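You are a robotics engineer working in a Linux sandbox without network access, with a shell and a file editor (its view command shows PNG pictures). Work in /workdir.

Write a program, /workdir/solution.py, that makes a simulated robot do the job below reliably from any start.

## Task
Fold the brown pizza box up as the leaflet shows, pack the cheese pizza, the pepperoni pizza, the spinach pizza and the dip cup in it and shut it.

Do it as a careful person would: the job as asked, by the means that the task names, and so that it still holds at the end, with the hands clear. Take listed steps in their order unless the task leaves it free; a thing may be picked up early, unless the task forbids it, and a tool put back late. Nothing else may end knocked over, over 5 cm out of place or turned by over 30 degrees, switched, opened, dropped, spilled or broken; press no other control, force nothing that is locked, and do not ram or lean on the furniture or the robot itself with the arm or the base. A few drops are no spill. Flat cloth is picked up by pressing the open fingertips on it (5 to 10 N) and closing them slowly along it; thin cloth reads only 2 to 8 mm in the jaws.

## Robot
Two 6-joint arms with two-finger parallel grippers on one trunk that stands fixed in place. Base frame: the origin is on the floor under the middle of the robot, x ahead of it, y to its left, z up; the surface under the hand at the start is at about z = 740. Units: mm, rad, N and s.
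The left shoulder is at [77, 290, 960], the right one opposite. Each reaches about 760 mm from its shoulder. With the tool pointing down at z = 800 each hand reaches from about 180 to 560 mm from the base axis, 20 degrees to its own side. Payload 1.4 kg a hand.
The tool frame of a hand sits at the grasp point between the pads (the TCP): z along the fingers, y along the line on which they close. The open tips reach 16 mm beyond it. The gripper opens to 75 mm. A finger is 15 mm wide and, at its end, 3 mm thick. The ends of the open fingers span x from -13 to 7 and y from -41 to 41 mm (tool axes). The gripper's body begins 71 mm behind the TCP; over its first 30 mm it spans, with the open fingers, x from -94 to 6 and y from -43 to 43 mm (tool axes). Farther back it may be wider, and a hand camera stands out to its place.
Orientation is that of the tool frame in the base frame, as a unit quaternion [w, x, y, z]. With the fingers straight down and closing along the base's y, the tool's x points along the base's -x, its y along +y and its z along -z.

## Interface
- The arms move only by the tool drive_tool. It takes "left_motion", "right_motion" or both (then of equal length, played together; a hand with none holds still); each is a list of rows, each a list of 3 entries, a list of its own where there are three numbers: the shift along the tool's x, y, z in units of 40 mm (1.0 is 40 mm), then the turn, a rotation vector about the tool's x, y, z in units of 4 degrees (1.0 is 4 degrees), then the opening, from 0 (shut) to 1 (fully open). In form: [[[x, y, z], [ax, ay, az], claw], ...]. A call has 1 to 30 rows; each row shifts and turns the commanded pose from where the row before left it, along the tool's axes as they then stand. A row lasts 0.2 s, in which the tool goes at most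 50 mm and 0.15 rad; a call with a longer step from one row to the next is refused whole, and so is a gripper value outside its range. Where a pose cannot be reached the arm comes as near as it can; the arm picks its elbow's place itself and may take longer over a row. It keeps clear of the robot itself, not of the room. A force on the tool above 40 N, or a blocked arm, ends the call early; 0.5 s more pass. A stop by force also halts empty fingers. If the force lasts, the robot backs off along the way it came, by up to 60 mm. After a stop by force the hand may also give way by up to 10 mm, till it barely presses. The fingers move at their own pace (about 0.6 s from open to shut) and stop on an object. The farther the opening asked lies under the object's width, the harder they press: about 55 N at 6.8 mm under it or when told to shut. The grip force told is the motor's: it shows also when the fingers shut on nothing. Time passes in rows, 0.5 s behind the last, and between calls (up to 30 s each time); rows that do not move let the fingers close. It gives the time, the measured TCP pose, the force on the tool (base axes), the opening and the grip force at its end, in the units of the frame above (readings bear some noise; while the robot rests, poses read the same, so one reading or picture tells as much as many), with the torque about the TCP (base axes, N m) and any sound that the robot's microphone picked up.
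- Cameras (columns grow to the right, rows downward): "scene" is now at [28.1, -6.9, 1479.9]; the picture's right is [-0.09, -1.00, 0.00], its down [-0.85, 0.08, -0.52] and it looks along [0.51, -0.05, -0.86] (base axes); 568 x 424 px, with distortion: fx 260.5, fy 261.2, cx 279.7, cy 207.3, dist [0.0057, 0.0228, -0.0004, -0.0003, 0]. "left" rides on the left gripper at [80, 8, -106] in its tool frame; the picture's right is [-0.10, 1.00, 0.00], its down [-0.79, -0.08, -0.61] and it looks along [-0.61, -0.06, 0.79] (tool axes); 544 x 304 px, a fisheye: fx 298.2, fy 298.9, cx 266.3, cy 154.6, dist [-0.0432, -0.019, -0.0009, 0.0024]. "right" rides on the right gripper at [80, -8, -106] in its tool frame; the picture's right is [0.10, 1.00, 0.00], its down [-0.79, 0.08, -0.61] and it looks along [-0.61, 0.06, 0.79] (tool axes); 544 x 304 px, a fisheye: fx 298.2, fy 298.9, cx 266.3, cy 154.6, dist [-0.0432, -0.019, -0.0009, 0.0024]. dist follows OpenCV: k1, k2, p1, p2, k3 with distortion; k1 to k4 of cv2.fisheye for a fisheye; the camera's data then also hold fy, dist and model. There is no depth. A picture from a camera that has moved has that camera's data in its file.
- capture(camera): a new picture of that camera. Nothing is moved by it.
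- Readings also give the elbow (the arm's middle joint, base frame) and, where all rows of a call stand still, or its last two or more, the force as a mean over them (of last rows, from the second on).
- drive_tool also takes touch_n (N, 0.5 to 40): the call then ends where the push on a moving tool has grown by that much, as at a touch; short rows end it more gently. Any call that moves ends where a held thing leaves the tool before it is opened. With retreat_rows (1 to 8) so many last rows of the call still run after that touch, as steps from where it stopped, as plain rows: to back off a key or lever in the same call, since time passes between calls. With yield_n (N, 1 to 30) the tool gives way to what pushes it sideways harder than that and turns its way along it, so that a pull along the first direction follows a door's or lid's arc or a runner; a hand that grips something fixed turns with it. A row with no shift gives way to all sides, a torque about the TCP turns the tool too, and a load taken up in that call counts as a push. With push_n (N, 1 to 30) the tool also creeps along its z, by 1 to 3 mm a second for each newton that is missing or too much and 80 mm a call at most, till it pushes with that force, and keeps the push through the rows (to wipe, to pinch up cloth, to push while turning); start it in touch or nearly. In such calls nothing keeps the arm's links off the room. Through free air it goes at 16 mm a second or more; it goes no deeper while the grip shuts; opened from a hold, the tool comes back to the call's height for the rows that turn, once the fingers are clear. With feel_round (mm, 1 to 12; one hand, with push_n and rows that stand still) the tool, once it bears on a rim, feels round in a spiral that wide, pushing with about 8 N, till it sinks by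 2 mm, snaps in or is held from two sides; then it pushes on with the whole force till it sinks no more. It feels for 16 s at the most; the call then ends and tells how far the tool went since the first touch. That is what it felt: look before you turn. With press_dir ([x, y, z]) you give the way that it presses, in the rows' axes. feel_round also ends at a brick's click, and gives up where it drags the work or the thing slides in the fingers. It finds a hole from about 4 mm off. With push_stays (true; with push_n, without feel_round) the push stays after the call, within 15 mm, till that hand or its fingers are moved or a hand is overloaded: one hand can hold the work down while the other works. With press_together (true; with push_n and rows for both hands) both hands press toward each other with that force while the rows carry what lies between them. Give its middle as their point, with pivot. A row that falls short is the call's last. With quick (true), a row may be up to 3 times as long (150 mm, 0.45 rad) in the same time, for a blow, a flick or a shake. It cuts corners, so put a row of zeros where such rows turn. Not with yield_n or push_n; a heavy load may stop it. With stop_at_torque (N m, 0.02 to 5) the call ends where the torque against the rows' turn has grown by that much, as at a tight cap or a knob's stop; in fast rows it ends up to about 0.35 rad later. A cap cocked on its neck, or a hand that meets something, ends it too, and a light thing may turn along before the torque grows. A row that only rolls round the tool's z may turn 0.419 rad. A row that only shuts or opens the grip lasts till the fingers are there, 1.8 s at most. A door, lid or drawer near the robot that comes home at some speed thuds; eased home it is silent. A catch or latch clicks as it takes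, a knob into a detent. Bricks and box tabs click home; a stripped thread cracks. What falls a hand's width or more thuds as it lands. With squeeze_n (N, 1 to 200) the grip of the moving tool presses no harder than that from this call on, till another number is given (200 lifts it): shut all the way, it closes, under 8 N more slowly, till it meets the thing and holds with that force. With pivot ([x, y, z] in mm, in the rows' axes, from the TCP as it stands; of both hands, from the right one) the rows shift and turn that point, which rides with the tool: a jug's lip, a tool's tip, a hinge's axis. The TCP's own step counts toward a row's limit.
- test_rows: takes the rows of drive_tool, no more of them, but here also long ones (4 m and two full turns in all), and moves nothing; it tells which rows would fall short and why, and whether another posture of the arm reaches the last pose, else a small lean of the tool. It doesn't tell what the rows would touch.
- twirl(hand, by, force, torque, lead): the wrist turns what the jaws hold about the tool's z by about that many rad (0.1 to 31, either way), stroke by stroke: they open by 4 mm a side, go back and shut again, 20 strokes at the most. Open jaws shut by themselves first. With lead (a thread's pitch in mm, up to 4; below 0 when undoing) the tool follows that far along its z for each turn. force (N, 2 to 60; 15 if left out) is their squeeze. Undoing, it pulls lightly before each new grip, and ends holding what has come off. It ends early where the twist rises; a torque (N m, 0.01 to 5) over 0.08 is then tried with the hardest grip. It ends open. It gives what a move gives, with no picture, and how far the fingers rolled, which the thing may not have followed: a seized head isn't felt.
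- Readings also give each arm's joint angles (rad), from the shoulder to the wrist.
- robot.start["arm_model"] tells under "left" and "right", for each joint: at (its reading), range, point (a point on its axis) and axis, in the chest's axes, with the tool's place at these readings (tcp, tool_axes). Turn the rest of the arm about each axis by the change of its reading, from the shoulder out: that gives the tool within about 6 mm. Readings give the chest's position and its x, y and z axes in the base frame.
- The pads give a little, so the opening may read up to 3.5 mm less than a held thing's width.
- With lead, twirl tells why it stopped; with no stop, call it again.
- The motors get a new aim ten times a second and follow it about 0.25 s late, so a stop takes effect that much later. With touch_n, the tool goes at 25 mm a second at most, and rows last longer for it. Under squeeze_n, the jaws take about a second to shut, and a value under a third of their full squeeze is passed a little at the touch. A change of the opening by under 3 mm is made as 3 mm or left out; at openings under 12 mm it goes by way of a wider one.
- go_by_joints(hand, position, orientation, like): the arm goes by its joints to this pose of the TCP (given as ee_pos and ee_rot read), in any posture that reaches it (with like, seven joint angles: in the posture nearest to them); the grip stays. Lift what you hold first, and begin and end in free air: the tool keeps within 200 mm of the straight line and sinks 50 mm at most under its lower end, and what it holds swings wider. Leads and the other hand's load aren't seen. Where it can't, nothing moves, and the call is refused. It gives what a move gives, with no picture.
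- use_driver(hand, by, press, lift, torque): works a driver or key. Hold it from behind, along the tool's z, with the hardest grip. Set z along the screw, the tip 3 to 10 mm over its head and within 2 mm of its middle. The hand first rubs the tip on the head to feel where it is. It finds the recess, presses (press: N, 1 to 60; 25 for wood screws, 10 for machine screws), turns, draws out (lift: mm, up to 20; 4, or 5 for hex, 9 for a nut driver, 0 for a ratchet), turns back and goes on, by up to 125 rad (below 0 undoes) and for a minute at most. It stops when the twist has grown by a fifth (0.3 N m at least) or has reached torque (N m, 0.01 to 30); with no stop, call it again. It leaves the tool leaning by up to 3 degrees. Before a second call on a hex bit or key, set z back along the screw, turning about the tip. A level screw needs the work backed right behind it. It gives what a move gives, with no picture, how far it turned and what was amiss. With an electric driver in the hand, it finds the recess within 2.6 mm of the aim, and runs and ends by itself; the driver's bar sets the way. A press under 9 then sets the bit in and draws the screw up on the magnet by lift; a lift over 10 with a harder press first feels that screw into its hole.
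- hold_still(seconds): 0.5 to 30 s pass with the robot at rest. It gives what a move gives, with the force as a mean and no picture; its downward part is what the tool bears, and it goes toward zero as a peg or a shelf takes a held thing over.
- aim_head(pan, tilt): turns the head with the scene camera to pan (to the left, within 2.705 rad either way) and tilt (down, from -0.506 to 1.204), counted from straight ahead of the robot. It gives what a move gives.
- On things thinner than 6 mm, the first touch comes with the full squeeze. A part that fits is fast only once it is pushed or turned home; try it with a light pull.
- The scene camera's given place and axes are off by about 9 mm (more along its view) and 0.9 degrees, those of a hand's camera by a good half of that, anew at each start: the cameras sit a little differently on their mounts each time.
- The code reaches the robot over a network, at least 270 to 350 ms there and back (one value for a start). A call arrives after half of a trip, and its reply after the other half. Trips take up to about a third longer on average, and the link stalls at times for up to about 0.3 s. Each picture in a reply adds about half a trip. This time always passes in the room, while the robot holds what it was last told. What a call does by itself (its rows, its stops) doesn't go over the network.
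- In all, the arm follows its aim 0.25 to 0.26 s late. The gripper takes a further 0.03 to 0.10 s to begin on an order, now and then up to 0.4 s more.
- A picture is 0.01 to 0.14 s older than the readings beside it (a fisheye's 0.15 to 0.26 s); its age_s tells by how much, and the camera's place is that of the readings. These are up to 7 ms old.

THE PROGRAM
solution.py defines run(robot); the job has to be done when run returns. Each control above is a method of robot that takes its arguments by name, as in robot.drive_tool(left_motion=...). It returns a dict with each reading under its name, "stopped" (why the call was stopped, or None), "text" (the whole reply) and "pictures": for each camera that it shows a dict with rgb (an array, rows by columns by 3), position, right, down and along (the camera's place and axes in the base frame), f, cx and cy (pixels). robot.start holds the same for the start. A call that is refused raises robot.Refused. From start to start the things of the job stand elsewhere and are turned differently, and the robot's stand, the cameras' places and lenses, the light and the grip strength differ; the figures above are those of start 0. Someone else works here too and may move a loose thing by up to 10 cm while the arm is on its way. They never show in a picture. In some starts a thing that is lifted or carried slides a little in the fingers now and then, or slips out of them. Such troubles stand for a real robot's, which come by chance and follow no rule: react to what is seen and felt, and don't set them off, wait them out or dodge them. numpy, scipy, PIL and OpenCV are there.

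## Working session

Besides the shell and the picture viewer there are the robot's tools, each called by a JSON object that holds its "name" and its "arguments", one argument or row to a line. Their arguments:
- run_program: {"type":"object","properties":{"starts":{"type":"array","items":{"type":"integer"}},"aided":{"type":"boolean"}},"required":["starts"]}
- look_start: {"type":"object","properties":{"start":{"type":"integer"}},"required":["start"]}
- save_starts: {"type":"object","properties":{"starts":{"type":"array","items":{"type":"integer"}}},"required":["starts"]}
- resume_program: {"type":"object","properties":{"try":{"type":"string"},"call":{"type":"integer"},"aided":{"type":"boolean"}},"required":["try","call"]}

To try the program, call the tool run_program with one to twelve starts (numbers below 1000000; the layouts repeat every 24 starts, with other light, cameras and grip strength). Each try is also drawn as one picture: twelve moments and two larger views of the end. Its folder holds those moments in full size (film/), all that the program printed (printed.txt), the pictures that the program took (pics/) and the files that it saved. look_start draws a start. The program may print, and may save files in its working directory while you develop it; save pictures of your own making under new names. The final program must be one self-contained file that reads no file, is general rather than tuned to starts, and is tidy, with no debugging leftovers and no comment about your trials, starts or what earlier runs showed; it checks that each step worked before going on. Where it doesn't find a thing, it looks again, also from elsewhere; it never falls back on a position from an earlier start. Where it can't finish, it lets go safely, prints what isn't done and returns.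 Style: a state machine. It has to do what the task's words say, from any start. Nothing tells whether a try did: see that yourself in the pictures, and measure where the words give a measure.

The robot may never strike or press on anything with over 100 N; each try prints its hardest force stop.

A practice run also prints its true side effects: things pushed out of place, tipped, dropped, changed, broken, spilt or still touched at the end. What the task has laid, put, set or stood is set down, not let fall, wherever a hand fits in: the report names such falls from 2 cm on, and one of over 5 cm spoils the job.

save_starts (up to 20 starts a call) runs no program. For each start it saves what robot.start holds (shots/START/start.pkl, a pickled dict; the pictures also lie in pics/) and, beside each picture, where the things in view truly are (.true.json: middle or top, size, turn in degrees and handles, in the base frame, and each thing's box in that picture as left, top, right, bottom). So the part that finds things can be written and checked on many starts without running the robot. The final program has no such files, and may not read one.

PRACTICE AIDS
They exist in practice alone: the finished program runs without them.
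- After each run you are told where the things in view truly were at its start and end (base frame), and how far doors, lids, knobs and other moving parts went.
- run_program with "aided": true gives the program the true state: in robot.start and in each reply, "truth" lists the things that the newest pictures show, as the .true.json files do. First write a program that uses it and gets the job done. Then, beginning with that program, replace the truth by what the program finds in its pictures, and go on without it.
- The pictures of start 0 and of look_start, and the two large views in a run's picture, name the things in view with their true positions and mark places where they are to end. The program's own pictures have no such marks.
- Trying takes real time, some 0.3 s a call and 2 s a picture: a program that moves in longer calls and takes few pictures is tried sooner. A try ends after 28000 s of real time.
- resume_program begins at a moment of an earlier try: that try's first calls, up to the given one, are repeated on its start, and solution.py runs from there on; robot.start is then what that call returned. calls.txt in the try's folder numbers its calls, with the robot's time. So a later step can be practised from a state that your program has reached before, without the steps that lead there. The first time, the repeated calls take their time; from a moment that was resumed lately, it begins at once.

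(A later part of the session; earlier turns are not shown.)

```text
truly, at the start (base frame, mm): brown pizza box middle [383.0, -132.0, 741.0], turned 19.0 degrees; cheese pizza middle [348.0, 320.0, 760.0], turned -67.0 degrees; brown pizza box inside top [382.0, -131.0, 743.0], turned 19.0 degrees; pepperoni pizza middle [419.0, -471.0, 760.0], turned -163.0 degrees; spinach pizza middle [440.0, 360.0, 760.0], turned 13.0 degrees; dip cup middle [380.0, -564.0, 762.0], turned 157.0 degrees; brown pizza box lid middle [304.0, 91.0, 741.0], turned to 0.0 degrees (shut 90.0, open 0.0); brown pizza box left lid wing middle [204.0, 59.0, 741.0], turned to 0.0 degrees (shut 90.0, open 0.0); brown pizza box back wall middle [343.0, -18.0, 741.0], turned to -0.0 degrees (shut 90.0, open 0.0); brown pizza box left back ear middle [234.0, -57.0, 741.0], turned to 0.0 degrees (shut 90.0, open 0.0); brown pizza box lid flap middle [268.0, 195.0, 741.0], turned to 0.0 degrees (shut 90.0, open 0.0); brown pizza box right lid wing middle [403.0, 129.0, 741.0], turned to 0.0 degrees (shut 90.0, open 0.0); brown pizza box right back ear middle [452.0, 20.0, 741.0], turned to 0.0 degrees (shut 90.0, open 0.0); brown pizza box left front ear middle [314.0, -286.0, 741.0], turned to -0.0 degrees (shut 90.0, open 0.0); brown pizza box left side middle [274.0, -171.0, 741.0], turned to 0.0 degrees (shut 90.0, open 0.0); brown pizza box front wall middle [423.0, -246.0, 741.0], turned to -0.0 degrees (shut 90.0, open 0.0)
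truly, at the end (base frame, mm): brown pizza box middle [405.0, -141.0, 742.0], turned 0.0 degrees; cheese pizza middle [348.0, 320.0, 760.0], turned -67.0 degrees; brown pizza box inside top [405.0, -139.0, 743.0], turned 0.0 degrees; pepperoni pizza middle [419.0, -471.0, 760.0], turned -163.0 degrees; spinach pizza middle [440.0, 360.0, 760.0], turned 13.0 degrees; dip cup middle [380.0, -564.0, 762.0], turned 157.0 degrees; serving board middle [400.0, -518.0, 746.0], turned 157.0 degrees; serving board middle [394.0, 340.0, 746.0], turned -67.0 degrees; brown pizza box inner wall middle [404.0, -316.0, 742.0], turned to -0.0 degrees (shut 90.0, open 0.0); brown pizza box wall top middle [404.0, -289.0, 742.0], turned to -0.0 degrees (shut 90.0, open 0.0); brown pizza box left front ear middle [289.0, -263.0, 747.0], turned to 0.0 degrees (shut 90.0, open 0.0); brown pizza box front wall middle [404.0, -262.0, 742.0], turned to 0.0 degrees (shut 90.0, open 0.0); brown pizza box right front ear middle [519.0, -264.0, 747.0], turned to 0.0 degrees (shut 90.0, open 0.0); brown pizza box lid flap middle [406.0, 206.0, 742.0], turned to 0.1 degrees (shut 90.0, open 0.0)
truly, parts that move: brown pizza box lid turns from 90 (shut) to 0 (open) degrees: 0 at the start, 0 to 0 on the way, 0 at the end; brown pizza box left lid wing turns from 90 (shut) to 0 (open) degrees: 0 at the start, 0 to 33.6 on the way, 15.7 at the end; brown pizza box back wall turns from 90 (shut) to 0 (open) degrees: -0 at the start, -0 to -0 on the way, 0 at the end; brown pizza box left back ear turns from 90 (shut) to 0 (open) degrees: 0 at the start, 0 to 0 on the way, 0 at the end; brown pizza box lid flap turns from 90 (shut) to 0 (open) degrees: 0 at the start, 0 to 0.1 on the way, 0.1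 at the end; brown pizza box right lid wing turns from 90 (shut) to 0 (open) degrees: 0 at the start, 0 to 31.7 on the way, 13 at the end; brown pizza box right back ear turns from 90 (shut) to 0 (open) degrees: 0 at the start, 0 to 0 on the way, 0 at the end; brown pizza box left front ear turns from 90 (shut) to 0 (open) degrees: -0 at the start, -0 to -0 on the way, 0 at the end
[6 calibrate] [47 shift] [65 shift] [86 probe] [115 probe] [144 probe] [175 probe] [206 None]

start 2418: the program ran to its end; ended at 399 s after 183 calls; force stops 0; side effects: none; picture: runs/100_start2418/film.png
truly, at the start (base frame, mm): brown pizza box middle [430.0, -139.0, 741.0], turned 22.0 degrees; cheese pizza middle [414.0, 321.0, 760.0], turned 88.0 degrees; brown pizza box inside top [429.0, -137.0, 743.0], turned 22.0 degrees; pepperoni pizza middle [406.0, -433.0, 760.0], turned -71.0 degrees; spinach pizza middle [314.0, 324.0, 760.0], turned 168.0 degrees; dip cup middle [500.0, -469.0, 762.0], turned -111.0 degrees; serving board middle [364.0, 323.0, 746.0], turned 88.0 degrees; brown pizza box left side middle [322.0, -182.0, 741.0], turned to 0.0 degrees (shut 90.0, open 0.0); brown pizza box left back ear middle [277.0, -71.0, 741.0], turned to 0.0 degrees (shut 90.0, open 0.0); brown pizza box left front ear middle [369.0, -295.0, 741.0], turned to -0.0 degrees (shut 90.0, open 0.0); brown pizza box back wall middle [384.0, -27.0, 741.0], turned to -0.0 degrees (shut 90.0, open 0.0); brown pizza box front wall middle [475.0, -250.0, 741.0], turned to -0.0 degrees (shut 90.0, open 0.0); brown pizza box left lid wing middle [241.0, 43.0, 741.0], turned to 0.0 degrees (shut 90.0, open 0.0); brown pizza box wall top middle [485.0, -276.0,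 741.0], turned to -0.0 degrees (shut 90.0, open 0.0); brown pizza box inner wall middle [496.0, -301.0, 741.0], turned to 0.0 degrees (shut 90.0, open 0.0); brown pizza box lid flap middle [298.0, 183.0, 741.0], turned to 0.0 degrees (shut 90.0, open 0.0)
truly, at the end (base frame, mm): brown pizza box middle [402.0, -140.0, 742.0], turned 1.0 degrees; cheese pizza middle [414.0, 321.0, 760.0], turned 88.0 degrees; brown pizza box inside top [402.0, -138.0, 743.0], turned 1.0 degrees; pepperoni pizza middle [406.0, -433.0, 760.0], turned -71.0 degrees; spinach pizza middle [314.0, 324.0, 760.0], turned 168.0 degrees; dip cup middle [500.0, -469.0, 762.0], turned -111.0 degrees; serving board middle [453.0, -451.0, 746.0], turned -111.0 degrees; serving board middle [364.0, 323.0, 746.0], turned 88.0 degrees; brown pizza box inner wall middle [405.0, -315.0, 742.0], turned to -0.0 degrees (shut 90.0, open 0.0); brown pizza box left front ear middle [290.0, -265.0, 749.0], turned to 0.0 degrees (shut 90.0, open 0.0); brown pizza box wall top middle [405.0, -288.0, 742.0], turned to -0.0 degrees (shut 90.0, open 0.0); brown pizza box front wall middle [404.0, -261.0, 742.0], turned to 0.0 degrees (shut 90.0, open 0.0); brown pizza box lid flap middle [395.0, 207.0, 742.0], turned to 0.1 degrees (shut 90.0, open 0.0); brown pizza box right front ear middle [519.0, -260.0, 748.0], turned to 0.0 degrees (shut 90.0, open 0.0)
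truly, parts that move: brown pizza box left side turns from 90 (shut) to 0 (open) degrees: 0 at the start, 0 to 40.8 on the way, 18.1 at the end; brown pizza box left back ear turns from 90 (shut) to 0 (open) degrees: 0 at the start, 0 to 0 on the way, 0 at the end; brown pizza box left front ear turns from 90 (shut) to 0 (open) degrees: -0 at the start, -0 to -0 on the way, 0 at the end; brown pizza box back wall turns from 90 (shut) to 0 (open) degrees: -0 at the start, -0 to -0 on the way, 0 at the end; brown pizza box front wall turns from 90 (shut) to 0 (open) degrees: -0 at the start, -0 to -0 on the way, 0 at the end; brown pizza box left lid wing turns from 90 (shut) to 0 (open) degrees: 0 at the start, 0 to 11.1 on the way, 10.3 at the end; brown pizza box wall top turns from 90 (shut) to 0 (open) degrees: -0 at the start, -0 to -0 on the way, -0 at the end; brown pizza box inner wall turns from 90 (shut) to 0 (open) degrees: 0 at the start, 0 to 0 on the way, -0 at the end
[6 calibrate] [48 shift] [67 probe] [90 probe] [121 probe] [152 probe] [183 None]

start 2420: the program ran to its end; ended at 462 s after 204 calls; force stops 0; side effects: none; picture: runs/100_start2420/film.png
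truly, at the start (base frame, mm): brown pizza box middle [391.0, 47.0, 741.0], turned -150.0 degrees; cheese pizza middle [578.0, 297.0, 760.0], turned -74.0 degrees; brown pizza box inside top [392.0, 46.0, 743.0], turned -150.0 degrees; pepperoni pizza middle [604.0, -421.0, 760.0], turned 154.0 degrees; spinach pizza middle [674.0, 325.0, 760.0], turned 6.0 degrees; dip cup middle [513.0, -462.0, 762.0], turned 114.0 degrees; serving board middle [558.0, -442.0, 746.0], turned 114.0 degrees; brown pizza box inner wall middle [305.0, 200.0, 741.0], turned to 0.0 degrees (shut 90.0, open 0.0); brown pizza box wall top middle [318.0, 176.0, 741.0], turned to -0.0 degrees (shut 90.0, open 0.0); brown pizza box left front ear middle [431.0, 211.0, 741.0], turned to -0.0 degrees (shut 90.0, open 0.0); brown pizza box front wall middle [332.0, 152.0, 741.0], turned to -0.0 degrees (shut 90.0, open 0.0); brown pizza box right lid wing middle [418.0, -213.0, 741.0], turned to 0.0 degrees (shut 90.0, open 0.0); brown pizza box right front ear middle [231.0, 97.0, 741.0], turned to -0.0 degrees (shut 90.0, open 0.0); brown pizza box lid flap middle [563.0, -255.0, 741.0], turned to 0.0 degrees (shut 90.0, open 0.0); serving board middle [626.0, 311.0, 746.0], turned -74.0 degrees
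truly, at the end (base frame, mm): brown pizza box middle [408.0, 53.0, 742.0], turned -179.0 degrees; cheese pizza middle [578.0, 297.0, 760.0], turned -74.0 degrees; brown pizza box inside top [408.0, 52.0, 743.0], turned -179.0 degrees; pepperoni pizza middle [604.0, -421.0, 760.0], turned 154.0 degrees; spinach pizza middle [674.0, 325.0, 760.0], turned 6.0 degrees; dip cup middle [513.0, -462.0, 762.0], turned 114.0 degrees; serving board middle [558.0, -442.0, 746.0], turned 114.0 degrees; brown pizza box lid flap middle [411.0, -294.0, 742.0], turned to 0.1 degrees (shut 90.0, open 0.0); brown pizza box inner wall middle [406.0, 228.0, 742.0], turned to -0.0 degrees (shut 90.0, open 0.0); brown pizza box wall top middle [406.0, 202.0, 742.0], turned to -0.0 degrees (shut 90.0, open 0.0); brown pizza box right lid wing middle [305.0, -187.0, 748.0], turned to 21.5 degrees (shut 90.0, open 0.0); brown pizza box right front ear middle [292.0, 175.0, 749.0], turned to 0.0 degrees (shut 90.0, open 0.0); brown pizza box lid middle [410.0, -183.0, 741.0], turned to 0.0 degrees (shut 90.0, open 0.0); brown pizza box front wall middle [406.0, 174.0, 742.0], turned to 0.0 degrees (shut 90.0, open 0.0); serving board middle [626.0, 311.0, 746.0], turned -74.0 degrees
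truly, parts that move: brown pizza box inner wall turns from 90 (shut) to 0 (open) degrees: 0 at the start, 0 to 0 on the way, -0 at the end; brown pizza box wall top turns from 90 (shut) to 0 (open) degrees: -0 at the start, -0 to -0 on the way, -0 at the end; brown pizza box left front ear turns from 90 (shut) to 0 (open) degrees: -0 at the start, -0 to -0 on the way, 0 at the end; brown pizza box front wall turns from 90 (shut) to 0 (open) degrees: -0 at the start, -0 to -0 on the way, 0 at the end; brown pizza box right lid wing turns from 90 (shut) to 0 (open) degrees: 0 at the start, 0 to 45.8 on the way, 21.5 at the end; brown pizza box right front ear turns from 90 (shut) to 0 (open) degrees: -0 at the start, -0 to -0 on the way, 0 at the end; brown pizza box lid flap turns from 90 (shut) to 0 (open) degrees: 0 at the start, 0 to 0.1 on the way, 0.1 at the end; brown pizza box left side turns from 90 (shut) to 0 (open) degrees: 0 at the start, 0 to 37.3 on the way, 16.8 at the end
[5 calibrate] [46 shift] [66 shift] [85 probe] [112 probe] [144 probe] [174 probe] [204 None]

start 2422: the program ran to its end; ended at 430 s after 185 calls; force stops 0; side effects: none; picture: runs/100_start2422/film.png
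truly, at the start (base frame, mm): brown pizza box middle [389.0, -41.0, 741.0], turned -6.0 degrees; cheese pizza middle [390.0, 484.0, 760.0], turned -13.0 degrees; brown pizza box inside top [390.0, -39.0, 743.0], turned -6.0 degrees; pepperoni pizza middle [436.0, -376.0, 760.0], turned -164.0 degrees; spinach pizza middle [413.0, 581.0, 760.0], turned 67.0 degrees; dip cup middle [396.0, -468.0, 762.0], turned 156.0 degrees; brown pizza box left lid wing middle [308.0, 208.0, 741.0], turned to 0.0 degrees (shut 90.0, open 0.0); brown pizza box left back ear middle [286.0, 90.0, 741.0], turned to 0.0 degrees (shut 90.0, open 0.0); brown pizza box left front ear middle [262.0, -152.0, 741.0], turned to -0.0 degrees (shut 90.0, open 0.0); brown pizza box front wall middle [377.0, -161.0, 741.0], turned to -0.0 degrees (shut 90.0, open 0.0); brown pizza box left side middle [274.0, -30.0, 741.0], turned to 0.0 degrees (shut 90.0, open 0.0); brown pizza box wall top middle [375.0, -189.0, 741.0], turned to -0.0 degrees (shut 90.0, open 0.0); brown pizza box inner wall middle [372.0, -215.0, 741.0], turned to 0.0 degrees (shut 90.0, open 0.0); brown pizza box lid middle [413.0, 194.0, 741.0], turned to 0.0 degrees (shut 90.0, open 0.0); brown pizza box back wall middle [401.0, 79.0, 741.0], turned to -0.0 degrees (shut 90.0, open 0.0); brown pizza box right front ear middle [492.0, -174.0, 741.0], turned to -0.0 degrees (shut 90.0, open 0.0)
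truly, at the end (base frame, mm): brown pizza box middle [400.0, -77.0, 742.0], turned 0.0 degrees; cheese pizza middle [390.0, 484.0, 760.0], turned -13.0 degrees; brown pizza box inside top [400.0, -76.0, 743.0], turned 0.0 degrees; pepperoni pizza middle [436.0, -376.0, 760.0], turned -164.0 degrees; spinach pizza middle [413.0, 581.0, 760.0], turned 67.0 degrees; dip cup middle [396.0, -468.0, 762.0], turned 156.0 degrees; serving board middle [402.0, 532.0, 746.0], turned -13.0 degrees; serving board middle [416.0, -422.0, 746.0], turned 156.0 degrees; brown pizza box lid flap middle [402.0, 270.0, 742.0], turned to 0.1 degrees (shut 90.0, open 0.0); brown pizza box inner wall middle [399.0, -252.0, 742.0], turned to -0.0 degrees (shut 90.0, open 0.0); brown pizza box wall top middle [399.0, -225.0, 742.0], turned to -0.0 degrees (shut 90.0, open 0.0); brown pizza box left front ear middle [285.0, -199.0, 750.0], turned to 0.0 degrees (shut 90.0, open 0.0); brown pizza box front wall middle [399.0, -198.0, 742.0], turned to 0.0 degrees (shut 90.0, open 0.0); brown pizza box left lid wing middle [296.0, 163.0, 746.0], turned to 14.7 degrees (shut 90.0, open 0.0)
truly, parts that move: brown pizza box left lid wing turns from 90 (shut) to 0 (open) degrees: 0 at the start, 0 to 33.1 on the way, 14.7 at the end; brown pizza box left back ear turns from 90 (shut) to 0 (open) degrees: 0 at the start, 0 to 0 on the way, 0 at the end; brown pizza box left front ear turns from 90 (shut) to 0 (open) degrees: -0 at the start, -0 to -0 on the way, 0 at the end; brown pizza box front wall turns from 90 (shut) to 0 (open) degrees: -0 at the start, -0 to -0 on the way, 0 at the end; brown pizza box left side turns from 90 (shut) to 0 (open) degrees: 0 at the start, 0 to 46 on the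 way, 21.7 at the end; brown pizza box wall top turns from 90 (shut) to 0 (open) degrees: -0 at the start, -0 to -0 on the way, -0 at the end; brown pizza box inner wall turns from 90 (shut) to 0 (open) degrees: 0 at the start, 0 to 0 on the way, -0 at the end; brown pizza box lid turns from 90 (shut) to 0 (open) degrees: 0 at the start, 0 to 0.1 on the way, 0 at the end
[6 calibrate] [47 shift] [66 probe] [94 probe] [122 probe] [153 probe] [185 None]

start 1202: the program ran to its end; ended at 417 s after 187 calls; force stops 0; side effects: none; picture: runs/100_start1202/film.png
truly, at the start (base frame, mm): brown pizza box middle [403.0, -132.0, 741.0], turned 5.0 degrees; cheese pizza middle [681.0, 343.0, 760.0], turned 105.0 degrees; brown pizza box inside top [403.0, -131.0, 743.0], turned 5.0 degrees; pepperoni pizza middle [583.0, -446.0, 760.0], turned 89.0 degrees; spinach pizza middle [584.0, 317.0, 760.0], turned -175.0 degrees; dip cup middle [507.0, -380.0, 762.0], turned 49.0 degrees; brown pizza box front wall middle [414.0, -253.0, 741.0], turned to -0.0 degrees (shut 90.0, open 0.0); brown pizza box wall top middle [416.0, -280.0, 741.0], turned to -0.0 degrees (shut 90.0, open 0.0); brown pizza box inner wall middle [419.0, -307.0, 741.0], turned to 0.0 degrees (shut 90.0, open 0.0); brown pizza box left front ear middle [299.0, -264.0, 741.0], turned to -0.0 degrees (shut 90.0, open 0.0); brown pizza box left side middle [288.0, -142.0, 741.0], turned to 0.0 degrees (shut 90.0, open 0.0); brown pizza box right front ear middle [529.0, -244.0, 741.0], turned to -0.0 degrees (shut 90.0, open 0.0); brown pizza box right side middle [519.0, -122.0, 741.0], turned to 0.0 degrees (shut 90.0, open 0.0); serving board middle [545.0, -413.0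, 746.0], turned 49.0 degrees; brown pizza box back wall middle [393.0, -12.0, 741.0], turned to -0.0 degrees (shut 90.0, open 0.0); brown pizza box lid flap middle [373.0, 214.0, 741.0], turned to 0.0 degrees (shut 90.0, open 0.0)
truly, at the end (base frame, mm): brown pizza box middle [408.0, -79.0, 742.0], turned 0.0 degrees; cheese pizza middle [681.0, 343.0, 760.0], turned 105.0 degrees; brown pizza box inside top [408.0, -77.0, 743.0], turned 0.0 degrees; pepperoni pizza middle [583.0, -446.0, 760.0], turned 89.0 degrees; spinach pizza middle [584.0, 317.0, 760.0], turned -175.0 degrees; dip cup middle [507.0, -380.0, 762.0], turned 49.0 degrees; serving board middle [545.0, -413.0, 746.0], turned 49.0 degrees; brown pizza box lid flap middle [406.0, 268.0, 742.0], turned to 0.1 degrees (shut 90.0, open 0.0); brown pizza box inner wall middle [409.0, -254.0, 742.0], turned to -0.0 degrees (shut 90.0, open 0.0); brown pizza box wall top middle [409.0, -227.0, 742.0], turned to -0.0 degrees (shut 90.0, open 0.0); brown pizza box left front ear middle [294.0, -202.0, 750.0], turned to -0.0 degrees (shut 90.0, open 0.0); brown pizza box front wall middle [408.0, -200.0, 742.0], turned to 0.0 degrees (shut 90.0, open 0.0); brown pizza box left lid wing middle [302.0, 160.0, 748.0], turned to 21.0 degrees (shut 90.0, open 0.0); serving board middle [632.0, 330.0, 746.0], turned 105.0 degrees
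truly, parts that move: brown pizza box front wall turns from 90 (shut) to 0 (open) degrees: -0 at the start, -0 to -0 on the way, 0 at the end; brown pizza box wall top turns from 90 (shut) to 0 (open) degrees: -0 at the start, -0 to -0 on the way, -0 at the end; brown pizza box inner wall turns from 90 (shut) to 0 (open) degrees: 0 at the start, 0 to 0 on the way, -0 at the end; brown pizza box left front ear turns from 90 (shut) to 0 (open) degrees: -0 at the start, -0 to -0 on the way, -0 at the end; brown pizza box left side turns from 90 (shut) to 0 (open) degrees: 0 at the start, 0 to 43.1 on the way, 20.8 at the end; brown pizza box right front ear turns from 90 (shut) to 0 (open) degrees: -0 at the start, -0 to -0 on the way, 0 at the end; brown pizza box right side turns from 90 (shut) to 0 (open) degrees: 0 at the start, 0 to 44.8 on the way, 21 at the end; brown pizza box back wall turns from 90 (shut) to 0 (open) degrees: -0 at the start, -0 to -0 on the way, 0 at the end
[6 calibrate] [47 shift] [66 probe] [95 probe] [125 probe] [157 probe] [187 None]

start 1220: the program ran to its end; ended at 624 s after 267 calls; force stops 0; side effects: none; picture: runs/100_start1220/film.png
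truly, at the start (base frame, mm): brown pizza box middle [391.0, 47.0, 741.0], turned -150.0 degrees; cheese pizza middle [578.0, 297.0, 760.0], turned -74.0 degrees; brown pizza box inside top [392.0, 46.0, 743.0], turned -150.0 degrees; pepperoni pizza middle [604.0, -421.0, 760.0], turned 154.0 degrees; spinach pizza middle [674.0, 325.0, 760.0], turned 6.0 degrees; dip cup middle [513.0, -462.0, 762.0], turned 114.0 degrees; serving board middle [558.0, -442.0, 746.0], turned 114.0 degrees; brown pizza box inner wall middle [305.0, 200.0, 741.0], turned to 0.0 degrees (shut 90.0, open 0.0); brown pizza box left front ear middle [431.0, 211.0, 741.0], turned to -0.0 degrees (shut 90.0, open 0.0); brown pizza box wall top middle [318.0, 176.0, 741.0], turned to -0.0 degrees (shut 90.0, open 0.0); brown pizza box right lid wing middle [418.0, -213.0, 741.0], turned to 0.0 degrees (shut 90.0, open 0.0); serving board middle [626.0, 311.0, 746.0], turned -74.0 degrees; brown pizza box front wall middle [332.0, 152.0, 741.0], turned to -0.0 degrees (shut 90.0, open 0.0); brown pizza box lid flap middle [563.0, -255.0, 741.0], turned to 0.0 degrees (shut 90.0, open 0.0)
truly, at the end (base frame, mm): brown pizza box middle [405.0, 55.0, 742.0], turned -179.0 degrees; cheese pizza middle [578.0, 297.0, 760.0], turned -74.0 degrees; brown pizza box inside top [405.0, 54.0, 743.0], turned -179.0 degrees; pepperoni pizza middle [604.0, -421.0, 760.0], turned 154.0 degrees; spinach pizza middle [674.0, 325.0, 760.0], turned 6.0 degrees; dip cup middle [513.0, -462.0, 762.0], turned 114.0 degrees; serving board middle [558.0, -442.0, 746.0], turned 114.0 degrees; brown pizza box lid flap middle [411.0, -292.0, 742.0], turned to 0.1 degrees (shut 90.0, open 0.0); brown pizza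 box inner wall middle [402.0, 230.0, 742.0], turned to -0.0 degrees (shut 90.0, open 0.0); brown pizza box wall top middle [402.0, 203.0, 742.0], turned to -0.0 degrees (shut 90.0, open 0.0); brown pizza box right lid wing middle [304.0, -186.0, 748.0], turned to 19.2 degrees (shut 90.0, open 0.0); brown pizza box right front ear middle [288.0, 176.0, 748.0], turned to 0.0 degrees (shut 90.0, open 0.0); brown pizza box lid middle [409.0, -181.0, 742.0], turned to -0.0 degrees (shut 90.0, open 0.0); brown pizza box front wall middle [403.0, 176.0, 742.0], turned to 0.0 degrees (shut 90.0, open 0.0); serving board middle [626.0, 311.0, 746.0], turned -74.0 degrees
truly, parts that move: brown pizza box inner wall turns from 90 (shut) to 0 (open) degrees: 0 at the start, 0 to 0 on the way, -0 at the end; brown pizza box left front ear turns from 90 (shut) to 0 (open) degrees: -0 at the start, -0 to -0 on the way, 0 at the end; brown pizza box wall top turns from 90 (shut) to 0 (open) degrees: -0 at the start, -0 to -0 on the way, -0 at the end; brown pizza box right lid wing turns from 90 (shut) to 0 (open) degrees: 0 at the start, 0 to 88.2 on the way, 19.2 at the end; brown pizza box front wall turns from 90 (shut) to 0 (open) degrees: -0 at the start, -0 to -0 on the way, 0 at the end; brown pizza box lid flap turns from 90 (shut) to 0 (open) degrees: 0 at the start, 0 to 0.1 on the way, 0.1 at the end; brown pizza box left back ear turns from 90 (shut) to 0 (open) degrees: 0 at the start, 0 to 0 on the way, 0 at the end; brown pizza box left side turns from 90 (shut) to 0 (open) degrees: 0 at the start, 0 to 39.3 on the way, 17.6 at the end
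[5 calibrate] [46 shift] [68 shift] [89 probe] [111 shift] [130 probe] [158 shift] [178 probe] [207 probe] [236 probe] [267 None]

start 1222: the program ran to its end; ended at 477 s after 214 calls; force stops 0; side effects: none; picture: runs/100_start1222/film.png
truly, at the start (base frame, mm): brown pizza box middle [389.0, -41.0, 741.0], turned -6.0 degrees; cheese pizza middle [390.0, 484.0, 760.0], turned -13.0 degrees; brown pizza box inside top [390.0, -39.0, 743.0], turned -6.0 degrees; pepperoni pizza middle [436.0, -376.0, 760.0], turned -164.0 degrees; spinach pizza middle [413.0, 581.0, 760.0], turned 67.0 degrees; dip cup middle [396.0, -468.0, 762.0], turned 156.0 degrees; serving board middle [402.0, 532.0, 746.0], turned -13.0 degrees; serving board middle [416.0, -422.0, 746.0], turned 156.0 degrees; brown pizza box lid flap middle [424.0, 304.0, 741.0], turned to 0.0 degrees (shut 90.0, open 0.0); brown pizza box inner wall middle [372.0, -215.0, 741.0], turned to 0.0 degrees (shut 90.0, open 0.0); brown pizza box wall top middle [375.0, -189.0, 741.0], turned to -0.0 degrees (shut 90.0, open 0.0); brown pizza box left lid wing middle [308.0, 208.0, 741.0], turned to 0.0 degrees (shut 90.0, open 0.0); brown pizza box left front ear middle [262.0, -152.0, 741.0], turned to -0.0 degrees (shut 90.0, open 0.0); brown pizza box front wall middle [377.0, -161.0, 741.0], turned to -0.0 degrees (shut 90.0, open 0.0); brown pizza box lid middle [413.0, 194.0, 741.0], turned to 0.0 degrees (shut 90.0, open 0.0); brown pizza box right front ear middle [492.0, -174.0, 741.0], turned to -0.0 degrees (shut 90.0, open 0.0)
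truly, at the end (base frame, mm): brown pizza box middle [363.0, -74.0, 742.0], turned 1.0 degrees; cheese pizza middle [390.0, 484.0, 760.0], turned -13.0 degrees; brown pizza box inside top [363.0, -72.0, 743.0], turned 1.0 degrees; pepperoni pizza middle [436.0, -376.0, 760.0], turned -164.0 degrees; spinach pizza middle [413.0, 581.0, 760.0], turned 67.0 degrees; dip cup middle [396.0, -468.0, 762.0], turned 156.0 degrees; serving board middle [402.0, 532.0, 746.0], turned -13.0 degrees; serving board middle [416.0, -422.0, 746.0], turned 156.0 degrees; brown pizza box lid flap middle [359.0, 273.0, 742.0], turned to 0.1 degrees (shut 90.0, open 0.0); brown pizza box inner wall middle [364.0, -249.0, 742.0], turned to -0.0 degrees (shut 90.0, open 0.0); brown pizza box wall top middle [364.0, -222.0, 742.0], turned to -0.0 degrees (shut 90.0, open 0.0); brown pizza box left front ear middle [248.0, -198.0, 742.0], turned to 0.0 degrees (shut 90.0, open 0.0); brown pizza box front wall middle [364.0, -195.0, 742.0], turned to 0.0 degrees (shut 90.0, open 0.0); brown pizza box left lid wing middle [256.0, 164.0, 748.0], turned to 21.4 degrees (shut 90.0, open 0.0); brown pizza box right front ear middle [479.0, -195.0, 744.0], turned to 0.0 degrees (shut 90.0, open 0.0)
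truly, parts that move: brown pizza box lid flap turns from 90 (shut) to 0 (open) degrees: 0 at the start, 0 to 0.1 on the way, 0.1 at the end; brown pizza box inner wall turns from 90 (shut) to 0 (open) degrees: 0 at the start, 0 to 0 on the way, -0 at the end; brown pizza box wall top turns from 90 (shut) to 0 (open) degrees: -0 at the start, -0 to -0 on the way, -0 at the end; brown pizza box left lid wing turns from 90 (shut) to 0 (open) degrees: 0 at the start, 0 to 45.6 on the way, 21.4 at the end; brown pizza box left front ear turns from 90 (shut) to 0 (open) degrees: -0 at the start, -0 to -0 on the way, 0 at the end; brown pizza box front wall turns from 90 (shut) to 0 (open) degrees: -0 at the start, -0 to -0 on the way, 0 at the end; brown pizza box lid turns from 90 (shut) to 0 (open) degrees: 0 at the start, 0 to 0 on the way, 0 at the end; brown pizza box right front ear turns from 90 (shut) to 0 (open) degrees: -0 at the start, -0 to -0 on the way, 0 at the end
[5 calibrate] [46 shift] [66 probe] [95 shift] [115 probe] [141 probe] [171 shift] [191 probe] [214 None]

start 10: the program ran to its end; ended at 478 s after 208 calls; force stops 0; side effects: none; picture: runs/100_start10/film.png
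truly, at the start (base frame, mm): brown pizza box middle [379.0, -66.0, 741.0], turned 11.0 degrees; cheese pizza middle [440.0, 418.0, 760.0], turned 7.0 degrees; brown pizza box inside top [379.0, -64.0, 743.0], turned 11.0 degrees; pepperoni pizza middle [405.0, -429.0, 760.0], turned -26.0 degrees; spinach pizza middle [429.0, 517.0, 760.0], turned 87.0 degrees; dip cup middle [496.0, -388.0, 762.0], turned -66.0 degrees; brown pizza box front wall middle [402.0, -184.0, 741.0], turned to -0.0 degrees (shut 90.0, open 0.0); brown pizza box left front ear middle [289.0, -208.0, 741.0], turned to -0.0 degrees (shut 90.0, open 0.0); brown pizza box wall top middle [408.0, -211.0, 741.0], turned to -0.0 degrees (shut 90.0, open 0.0); brown pizza box inner wall middle [413.0, -237.0, 741.0], turned to 0.0 degrees (shut 90.0, open 0.0); serving board middle [435.0, 467.0, 746.0], turned 7.0 degrees; brown pizza box left side middle [265.0, -88.0, 741.0], turned to 0.0 degrees (shut 90.0, open 0.0); brown pizza box right front ear middle [516.0, -163.0, 741.0], turned to -0.0 degrees (shut 90.0, open 0.0); brown pizza box right side middle [492.0, -43.0, 741.0], turned to 0.0 degrees (shut 90.0, open 0.0); brown pizza box lid flap middle [312.0, 275.0, 741.0], turned to 0.0 degrees (shut 90.0, open 0.0); serving board middle [450.0, -408.0, 746.0], turned -66.0 degrees
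truly, at the end (base frame, mm): brown pizza box middle [395.0, -90.0, 742.0], turned 0.0 degrees; cheese pizza middle [440.0, 418.0, 760.0], turned 7.0 degrees; brown pizza box inside top [395.0, -89.0, 743.0], turned 0.0 degrees; pepperoni pizza middle [405.0, -429.0, 760.0], turned -26.0 degrees; spinach pizza middle [429.0, 517.0, 760.0], turned 87.0 degrees; dip cup middle [496.0, -388.0, 762.0], turned -66.0 degrees; serving board middle [435.0, 467.0, 746.0], turned 7.0 degrees; serving board middle [450.0, -408.0, 746.0], turned -66.0 degrees; brown pizza box lid flap middle [397.0, 257.0, 742.0], turned to 0.1 degrees (shut 90.0, open 0.0); brown pizza box inner wall middle [394.0, -266.0, 742.0], turned to -0.0 degrees (shut 90.0, open 0.0); brown pizza box wall top middle [394.0, -239.0, 742.0], turned to -0.0 degrees (shut 90.0, open 0.0); brown pizza box left front ear middle [280.0, -212.0, 750.0], turned to 0.0 degrees (shut 90.0, open 0.0); brown pizza box front wall middle [394.0, -211.0, 742.0], turned to 0.0 degrees (shut 90.0, open 0.0); brown pizza box right front ear middle [509.0, -214.0, 746.0], turned to 0.0 degrees (shut 90.0, open 0.0); brown pizza box left lid wing middle [291.0, 150.0, 746.0], turned to 13.2 degrees (shut 90.0, open 0.0)
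truly, parts that move: brown pizza box front wall turns from 90 (shut) to 0 (open) degrees: -0 at the start, -0 to -0 on the way, 0 at the end; brown pizza box left front ear turns from 90 (shut) to 0 (open) degrees: -0 at the start, -0 to -0 on the way, 0 at the end; brown pizza box wall top turns from 90 (shut) to 0 (open) degrees: -0 at the start, -0 to -0 on the way, -0 at the end; brown pizza box inner wall turns from 90 (shut) to 0 (open) degrees: 0 at the start, 0 to 0 on the way, -0 at the end; brown pizza box left side turns from 90 (shut) to 0 (open) degrees: 0 at the start, 0 to 45.7 on the way, 21.1 at the end; brown pizza box right front ear turns from 90 (shut) to 0 (open) degrees: -0 at the start, -0 to -0 on the way, 0 at the end; brown pizza box right side turns from 90 (shut) to 0 (open) degrees: 0 at the start, 0 to 29.8 on the way, 11.8 at the end; brown pizza box lid flap turns from 90 (shut) to 0 (open) degrees: 0 at the start, 0 to 0.1 on the way, 0.1 at the end
[6 calibrate] [48 shift] [67 probe] [95 probe] [125 shift] [146 probe] [177 probe] [208 None]

start 13: the program ran to its end; ended at 448 s after 205 calls; force stops 0; side effects: none; picture: runs/100_start13/film.png
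truly, at the start (base frame, mm): brown pizza box middle [415.0, -120.0, 741.0], turned 16.0 degrees; cheese pizza middle [473.0, 366.0, 760.0], turned 41.0 degrees; brown pizza box inside top [414.0, -118.0, 743.0], turned 16.0 degrees; pepperoni pizza middle [462.0, -565.0, 760.0], turned 25.0 degrees; spinach pizza middle [407.0, 441.0, 760.0], turned 121.0 degrees; dip cup middle [488.0, -468.0, 762.0], turned -15.0 degrees; brown pizza box left front ear middle [337.0, -270.0, 741.0], turned to -0.0 degrees (shut 90.0, open 0.0); brown pizza box left side middle [304.0, -152.0, 741.0], turned to 0.0 degrees (shut 90.0, open 0.0); brown pizza box front wall middle [448.0, -236.0, 741.0], turned to -0.0 degrees (shut 90.0, open 0.0); brown pizza box wall top middle [455.0, -263.0, 741.0], turned to -0.0 degrees (shut 90.0, open 0.0); serving board middle [440.0, 404.0, 746.0], turned 41.0 degrees; brown pizza box inner wall middle [463.0, -288.0, 741.0], turned to 0.0 degrees (shut 90.0, open 0.0); brown pizza box left back ear middle [271.0, -36.0, 741.0], turned to 0.0 degrees (shut 90.0, open 0.0); brown pizza box lid flap middle [319.0, 214.0, 741.0], turned to 0.0 degrees (shut 90.0, open 0.0); brown pizza box back wall middle [381.0, -4.0, 741.0], turned to -0.0 degrees (shut 90.0, open 0.0); brown pizza box right front ear middle [559.0, -206.0, 741.0], turned to -0.0 degrees (shut 90.0, open 0.0)
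truly, at the end (base frame, mm): brown pizza box middle [407.0, -97.0, 742.0], turned 0.0 degrees; cheese pizza middle [473.0, 366.0, 760.0], turned 41.0 degrees; brown pizza box inside top [407.0, -96.0, 743.0], turned 0.0 degrees; pepperoni pizza middle [462.0, -565.0, 760.0], turned 25.0 degrees; spinach pizza middle [407.0, 441.0, 760.0], turned 121.0 degrees; dip cup middle [488.0, -468.0, 762.0], turned -15.0 degrees; serving board middle [475.0, -517.0, 746.0], turned -15.0 degrees; serving board middle [440.0, 404.0, 746.0], turned 41.0 degrees; brown pizza box inner wall middle [406.0, -272.0, 742.0], turned to -0.0 degrees (shut 90.0, open 0.0); brown pizza box lid flap middle [409.0, 250.0, 742.0], turned to 0.1 degrees (shut 90.0, open 0.0); brown pizza box wall top middle [406.0, -245.0, 742.0], turned to -0.0 degrees (shut 90.0, open 0.0); brown pizza box left front ear middle [291.0, -219.0, 744.0], turned to 0.0 degrees (shut 90.0, open 0.0); brown pizza box front wall middle [406.0, -218.0, 742.0], turned to 0.0 degrees (shut 90.0, open 0.0); brown pizza box right front ear middle [520.0, -220.0, 750.0], turned to 0.0 degrees (shut 90.0, open 0.0)
truly, parts that move: brown pizza box left front ear turns from 90 (shut) to 0 (open) degrees: -0 at the start, -0 to -0 on the way, 0 at the end; brown pizza box left side turns from 90 (shut) to 0 (open) degrees: 0 at the start, 0 to 13.8 on the way, 6.1 at the end; brown pizza box front wall turns from 90 (shut) to 0 (open) degrees: -0 at the start, -0 to -0 on the way, 0 at the end; brown pizza box wall top turns from 90 (shut) to 0 (open) degrees: -0 at the start, -0 to -0 on the way, -0 at the end; brown pizza box inner wall turns from 90 (shut) to 0 (open) degrees: 0 at the start, 0 to 0 on the way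, -0 at the end; brown pizza box left back ear turns from 90 (shut) to 0 (open) degrees: 0 at the start, 0 to 0 on the way, 0 at the end; brown pizza box lid flap turns from 90 (shut) to 0 (open) degrees: 0 at the start, 0 to 0.1 on the way, 0.1 at the end; brown pizza box back wall turns from 90 (shut) to 0 (open) degrees: -0 at the start, -0 to -0 on the way, -0 at the end
[6 calibrate] [47 shift] [66 shift] [87 probe] [118 probe] [141 probe] [175 probe] [205 None]
```

```bash
cd /workdir; for r in runs/100_*; do sed "s/$/  ${r#runs/100_start}/" $r/probes.txt; done | sort -k1,1 -k3,3 -k2,2 -k4,4n
```

```text
far_side opp low 18 0 541 0.3 L7 0,-1 -2,-6:6 -5,-7:24 REST 7 | -1,-1:7 -5,1:36 end 16  2422
far_side opp low 18 1 541 0.3 L5 21,-1 75,1:0 end 0  2402
far_side opp low 18 1 544 0.2 L6 2,-3 -1,-6:7 -4,-6:26 REST 9 | -1,-2:9 -5,-1:36 end 15  2418
far_side opp low 18 1 545 0.5 L6 4,-2 2,-8:4 -1,-8:23 REST 6 | -3,-2:6 -6,-4:28 end 10  2413
far_side opp low 25 1 543 0.5 L7 47,-1 end -0  2402
far_side opp mid 18 0 505 0.3 L5 5,-3 1,-6:7 69,3:5 end 5  1222
far_side opp mid 18 0 533 0.5 L6 0,-3 4,-7:5 -0,-8:22 REST 7 | -2,-1:7 -2,-3:30 end 12  2410
far_side opp mid 18 0 542 0.5 L7 6,-3 2,-4:8 1,-2:31 REST 11 | 1,-2:11 1,0:39 end 18  1220
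far_side opp mid 18 1 525 0.5 L5 2,-3 0,-7:4 -2,-5:27 REST 8 | -4,-2:8 -6,-4:30 end 12  10
far_side opp mid 18 1 543 0.5 L8 1,-3 -3,-7:6 -6,-5:27 REST 9 | -2,-3:9 -7,-2:34 end 14  2415
far_side opp mid 18 1 549 0.5 L6 3,-3 -1,-6:6 -3,-4:30 REST 10 | -1,-3:10 -5,-2:35 end 15  2402
far_side opp mid 25 1 544 0.5 L6 6,-4 3,-6:6 4,-3:33 REST 13 | -1,-2:13 -2,-3:37 end 17  2420
far_side opp old 18 0 541 0.5 L6 1,-3 -1,-0:13 -1,0:36 REST 14 | -1,-2:14 0,1:45 end 21  1202
far_side opp old 25 0 549 0.5 L6 7,-3 3,-6:7 6,-2:36 REST 14 | -2,-2:14 3,-1:43 end 20  13
far_wing same low 18 1 494 0.3 L7 9,-2 6,-6:7 3,-8:25 REST 9 | -3,-2:9 0,-3:30 end 12  1222
far_wing same low 25 0 533 0.0 L5 10,-4 8,-7:6 7,-7:26 REST 10 | 1,-2:10 3,-1:36 end 16  2420
far_wing same low 25 1 522 0.0 L6 6,-3 5,-8:5 1,-9:22 REST 7 | -2,-2:7 -6,-4:28 end 10  2418
far_wing same mid 18 0 529 0.3 L6 4,-3 1,-6:6 -1,-5:27 REST 9 | 1,-2:9 -2,-1:36 end 16  2402
far_wing same mid 18 0 530 0.3 L6 4,-3 2,-6:5 -1,-6:24 REST 7 | -1,-2:7 -2,-2:31 end 13  1202
far_wing same mid 18 0 531 0.3 L7 3,-2 1,-5:6 -2,-6:25 REST 8 | 0,-3:8 -4,-2:32 end 13  2415
far_wing same mid 18 1 531 0.3 L6 4,-3 0,-5:7 -2,-6:25 REST 7 | -2,-3:7 -6,-5:26 end 10  1220
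far_wing same mid 25 0 510 0.0 L7 3,-3 1,-7:5 -1,-5:28 REST 10 | -0,-2:10 -6,-1:34 end 15  10
far_wing same old 18 0 537 0.0 L6 6,-2 3,-2:10 2,0:34 REST 12 | -0,-2:12 1,-0:40 end 18  13
far_wing same old 18 1 515 0.3 L7 21,-2 74,5:0 end 0  2410
far_wing same old 18 1 519 0.3 L6 5,-2 2,-1:12 3,1:37 REST 15 | -0,-1:15 2,-0:44 end 20  2413
far_wing same old 25 0 489 0.3 L6 12,-2 10,-4:10 100,15:3 end 3  1222
far_wing same old 25 0 519 0.3 L7 89,7 end 0  2410
far_wing same old 25 0 534 0.3 L5 8,-3 5,-5:7 4,-3:32 REST 12 | 1,-2:12 0,-1:38 end 17  2422
far_wing same old 25 1 515 0.0 L7 4,-3 2,-4:10 4,-0:38 REST 17 | -2,-3:17 -2,-2:41 end 19  2410
near_side same low 18 0 248 0.2 L8 9,3 10,1:12 55,14:0 end 0  2413
near_side same low 18 0 249 0.3 L10 7,1 7,-3:8 5,-3:27 REST 9 | -4,0:9 5,-0:36 end 15  1220
near_side same low 18 0 250 0.3 L12 5,1 6,-1:10 4,-2:29 REST 11 | 6,1:11 5,1:40 end 18  2420
near_side same low 18 1 241 0.2 L7 9,2 10,2:0 54,14:0 end 0  2413
near_side same low 18 1 247 0.3 L6 9,1 10,-3:8 7,-4:26 REST 8 | -9,-1:8 3,-4:29 end 12  2402
near_side same low 18 1 249 0.3 L6 9,0 10,-2:9 7,-4:26 REST 9 | -8,-1:9 4,-2:32 end 13  2415
near_side same low 18 1 252 0.2 L6 9,1 10,-2:10 10,-0:33 REST 11 | -2,-1:11 7,-0:38 end 16  2413
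near_side same low 25 0 255 0.5 L8 9,0 12,-2:10 10,-2:31 REST 12 | -8,-1:12 7,-0:37 end 16  2410
near_side same low 25 1 251 0.2 L6 9,1 10,-2:8 10,1:35 REST 14 | -7,-1:14 7,-0:41 end 18  2418
near_side same mid 25 1 248 0.3 L6 13,2 14,1:12 17,7:43 REST 20 | -6,-0:20 12,-1:43 end 21  1202
near_side opp old 18 0 255 0.3 L9 6,1 8,1:14 61,18:6 end 6  13
near_side same old 18 0 249 0.3 L14 7,1 8,1:12 9,3:36 REST 15 | 5,1:15 11,0:46 end 22  2422
near_side same old 25 0 246 0.5 L12 11,0 14,0:12 16,4:38 REST 16 | -9,-1:16 15,1:46 end 21  10
near_wing opp low 18 0 244 0.3 L10 7,1 8,-3:6 4,-5:22 REST 7 | 2,0:7 2,-3:26 end 11  2413
near_wing opp low 18 0 257 0.3 L12 7,1 7,-4:5 4,-7:18 REST 4 | 5,1:4 0,-2:24 end 9  2410
near_wing opp low 25 0 261 0.5 L14 11,2 13,-3:3 12,-8:16 REST 2 | end 2  1220
near_wing opp low 25 0 265 0.5 L8 9,2 10,-1:7 8,-2:29 REST 10 | 6,0:10 3,-1:33 end 15  2422
near_wing opp low 25 1 254 0.3 L8 14,1 15,-3:6 13,-3:27 REST 9 | -7,-1:9 6,-1:32 end 13  10
near_wing opp low 25 1 262 0.3 L6 11,2 11,0:11 11,1:33 REST 13 | -9,-1:13 5,-2:34 end 16  2415
near_wing opp mid 18 0 269 0.3 L8 8,1 9,-1:8 8,0:30 REST 11 | 8,1:11 8,2:41 end 18  13
near_wing opp mid 18 1 254 0.3 L7 8,1 9,0:11 51,16:10 end 10  2418
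near_wing opp mid 25 0 259 0.3 L7 12,2 12,1:10 18,9:55 REST 18 | 29,5:17 37,12:17 end 17  2402
near_wing opp mid 25 1 260 0.5 L15 11,2 13,1:12 27,9:88 REST 22 | 0,2:-0 25,9:19 end 19  1220
near_wing opp mid 25 1 261 0.3 L7 12,2 14,3:13 16,6:44 REST 16 | -7,-1:16 8,-1:39 end 21  1202
near_wing opp mid 25 1 265 0.5 L8 12,1 13,0:10 16,6:46 REST 15 | -8,-1:15 5,-2:45 end 22  1222
near_wing same old 25 1 263 0.5 L24 5,2 7,3:15 8,4:40 REST 17 | -17,0:17 5,0:46 end 22  2420
```

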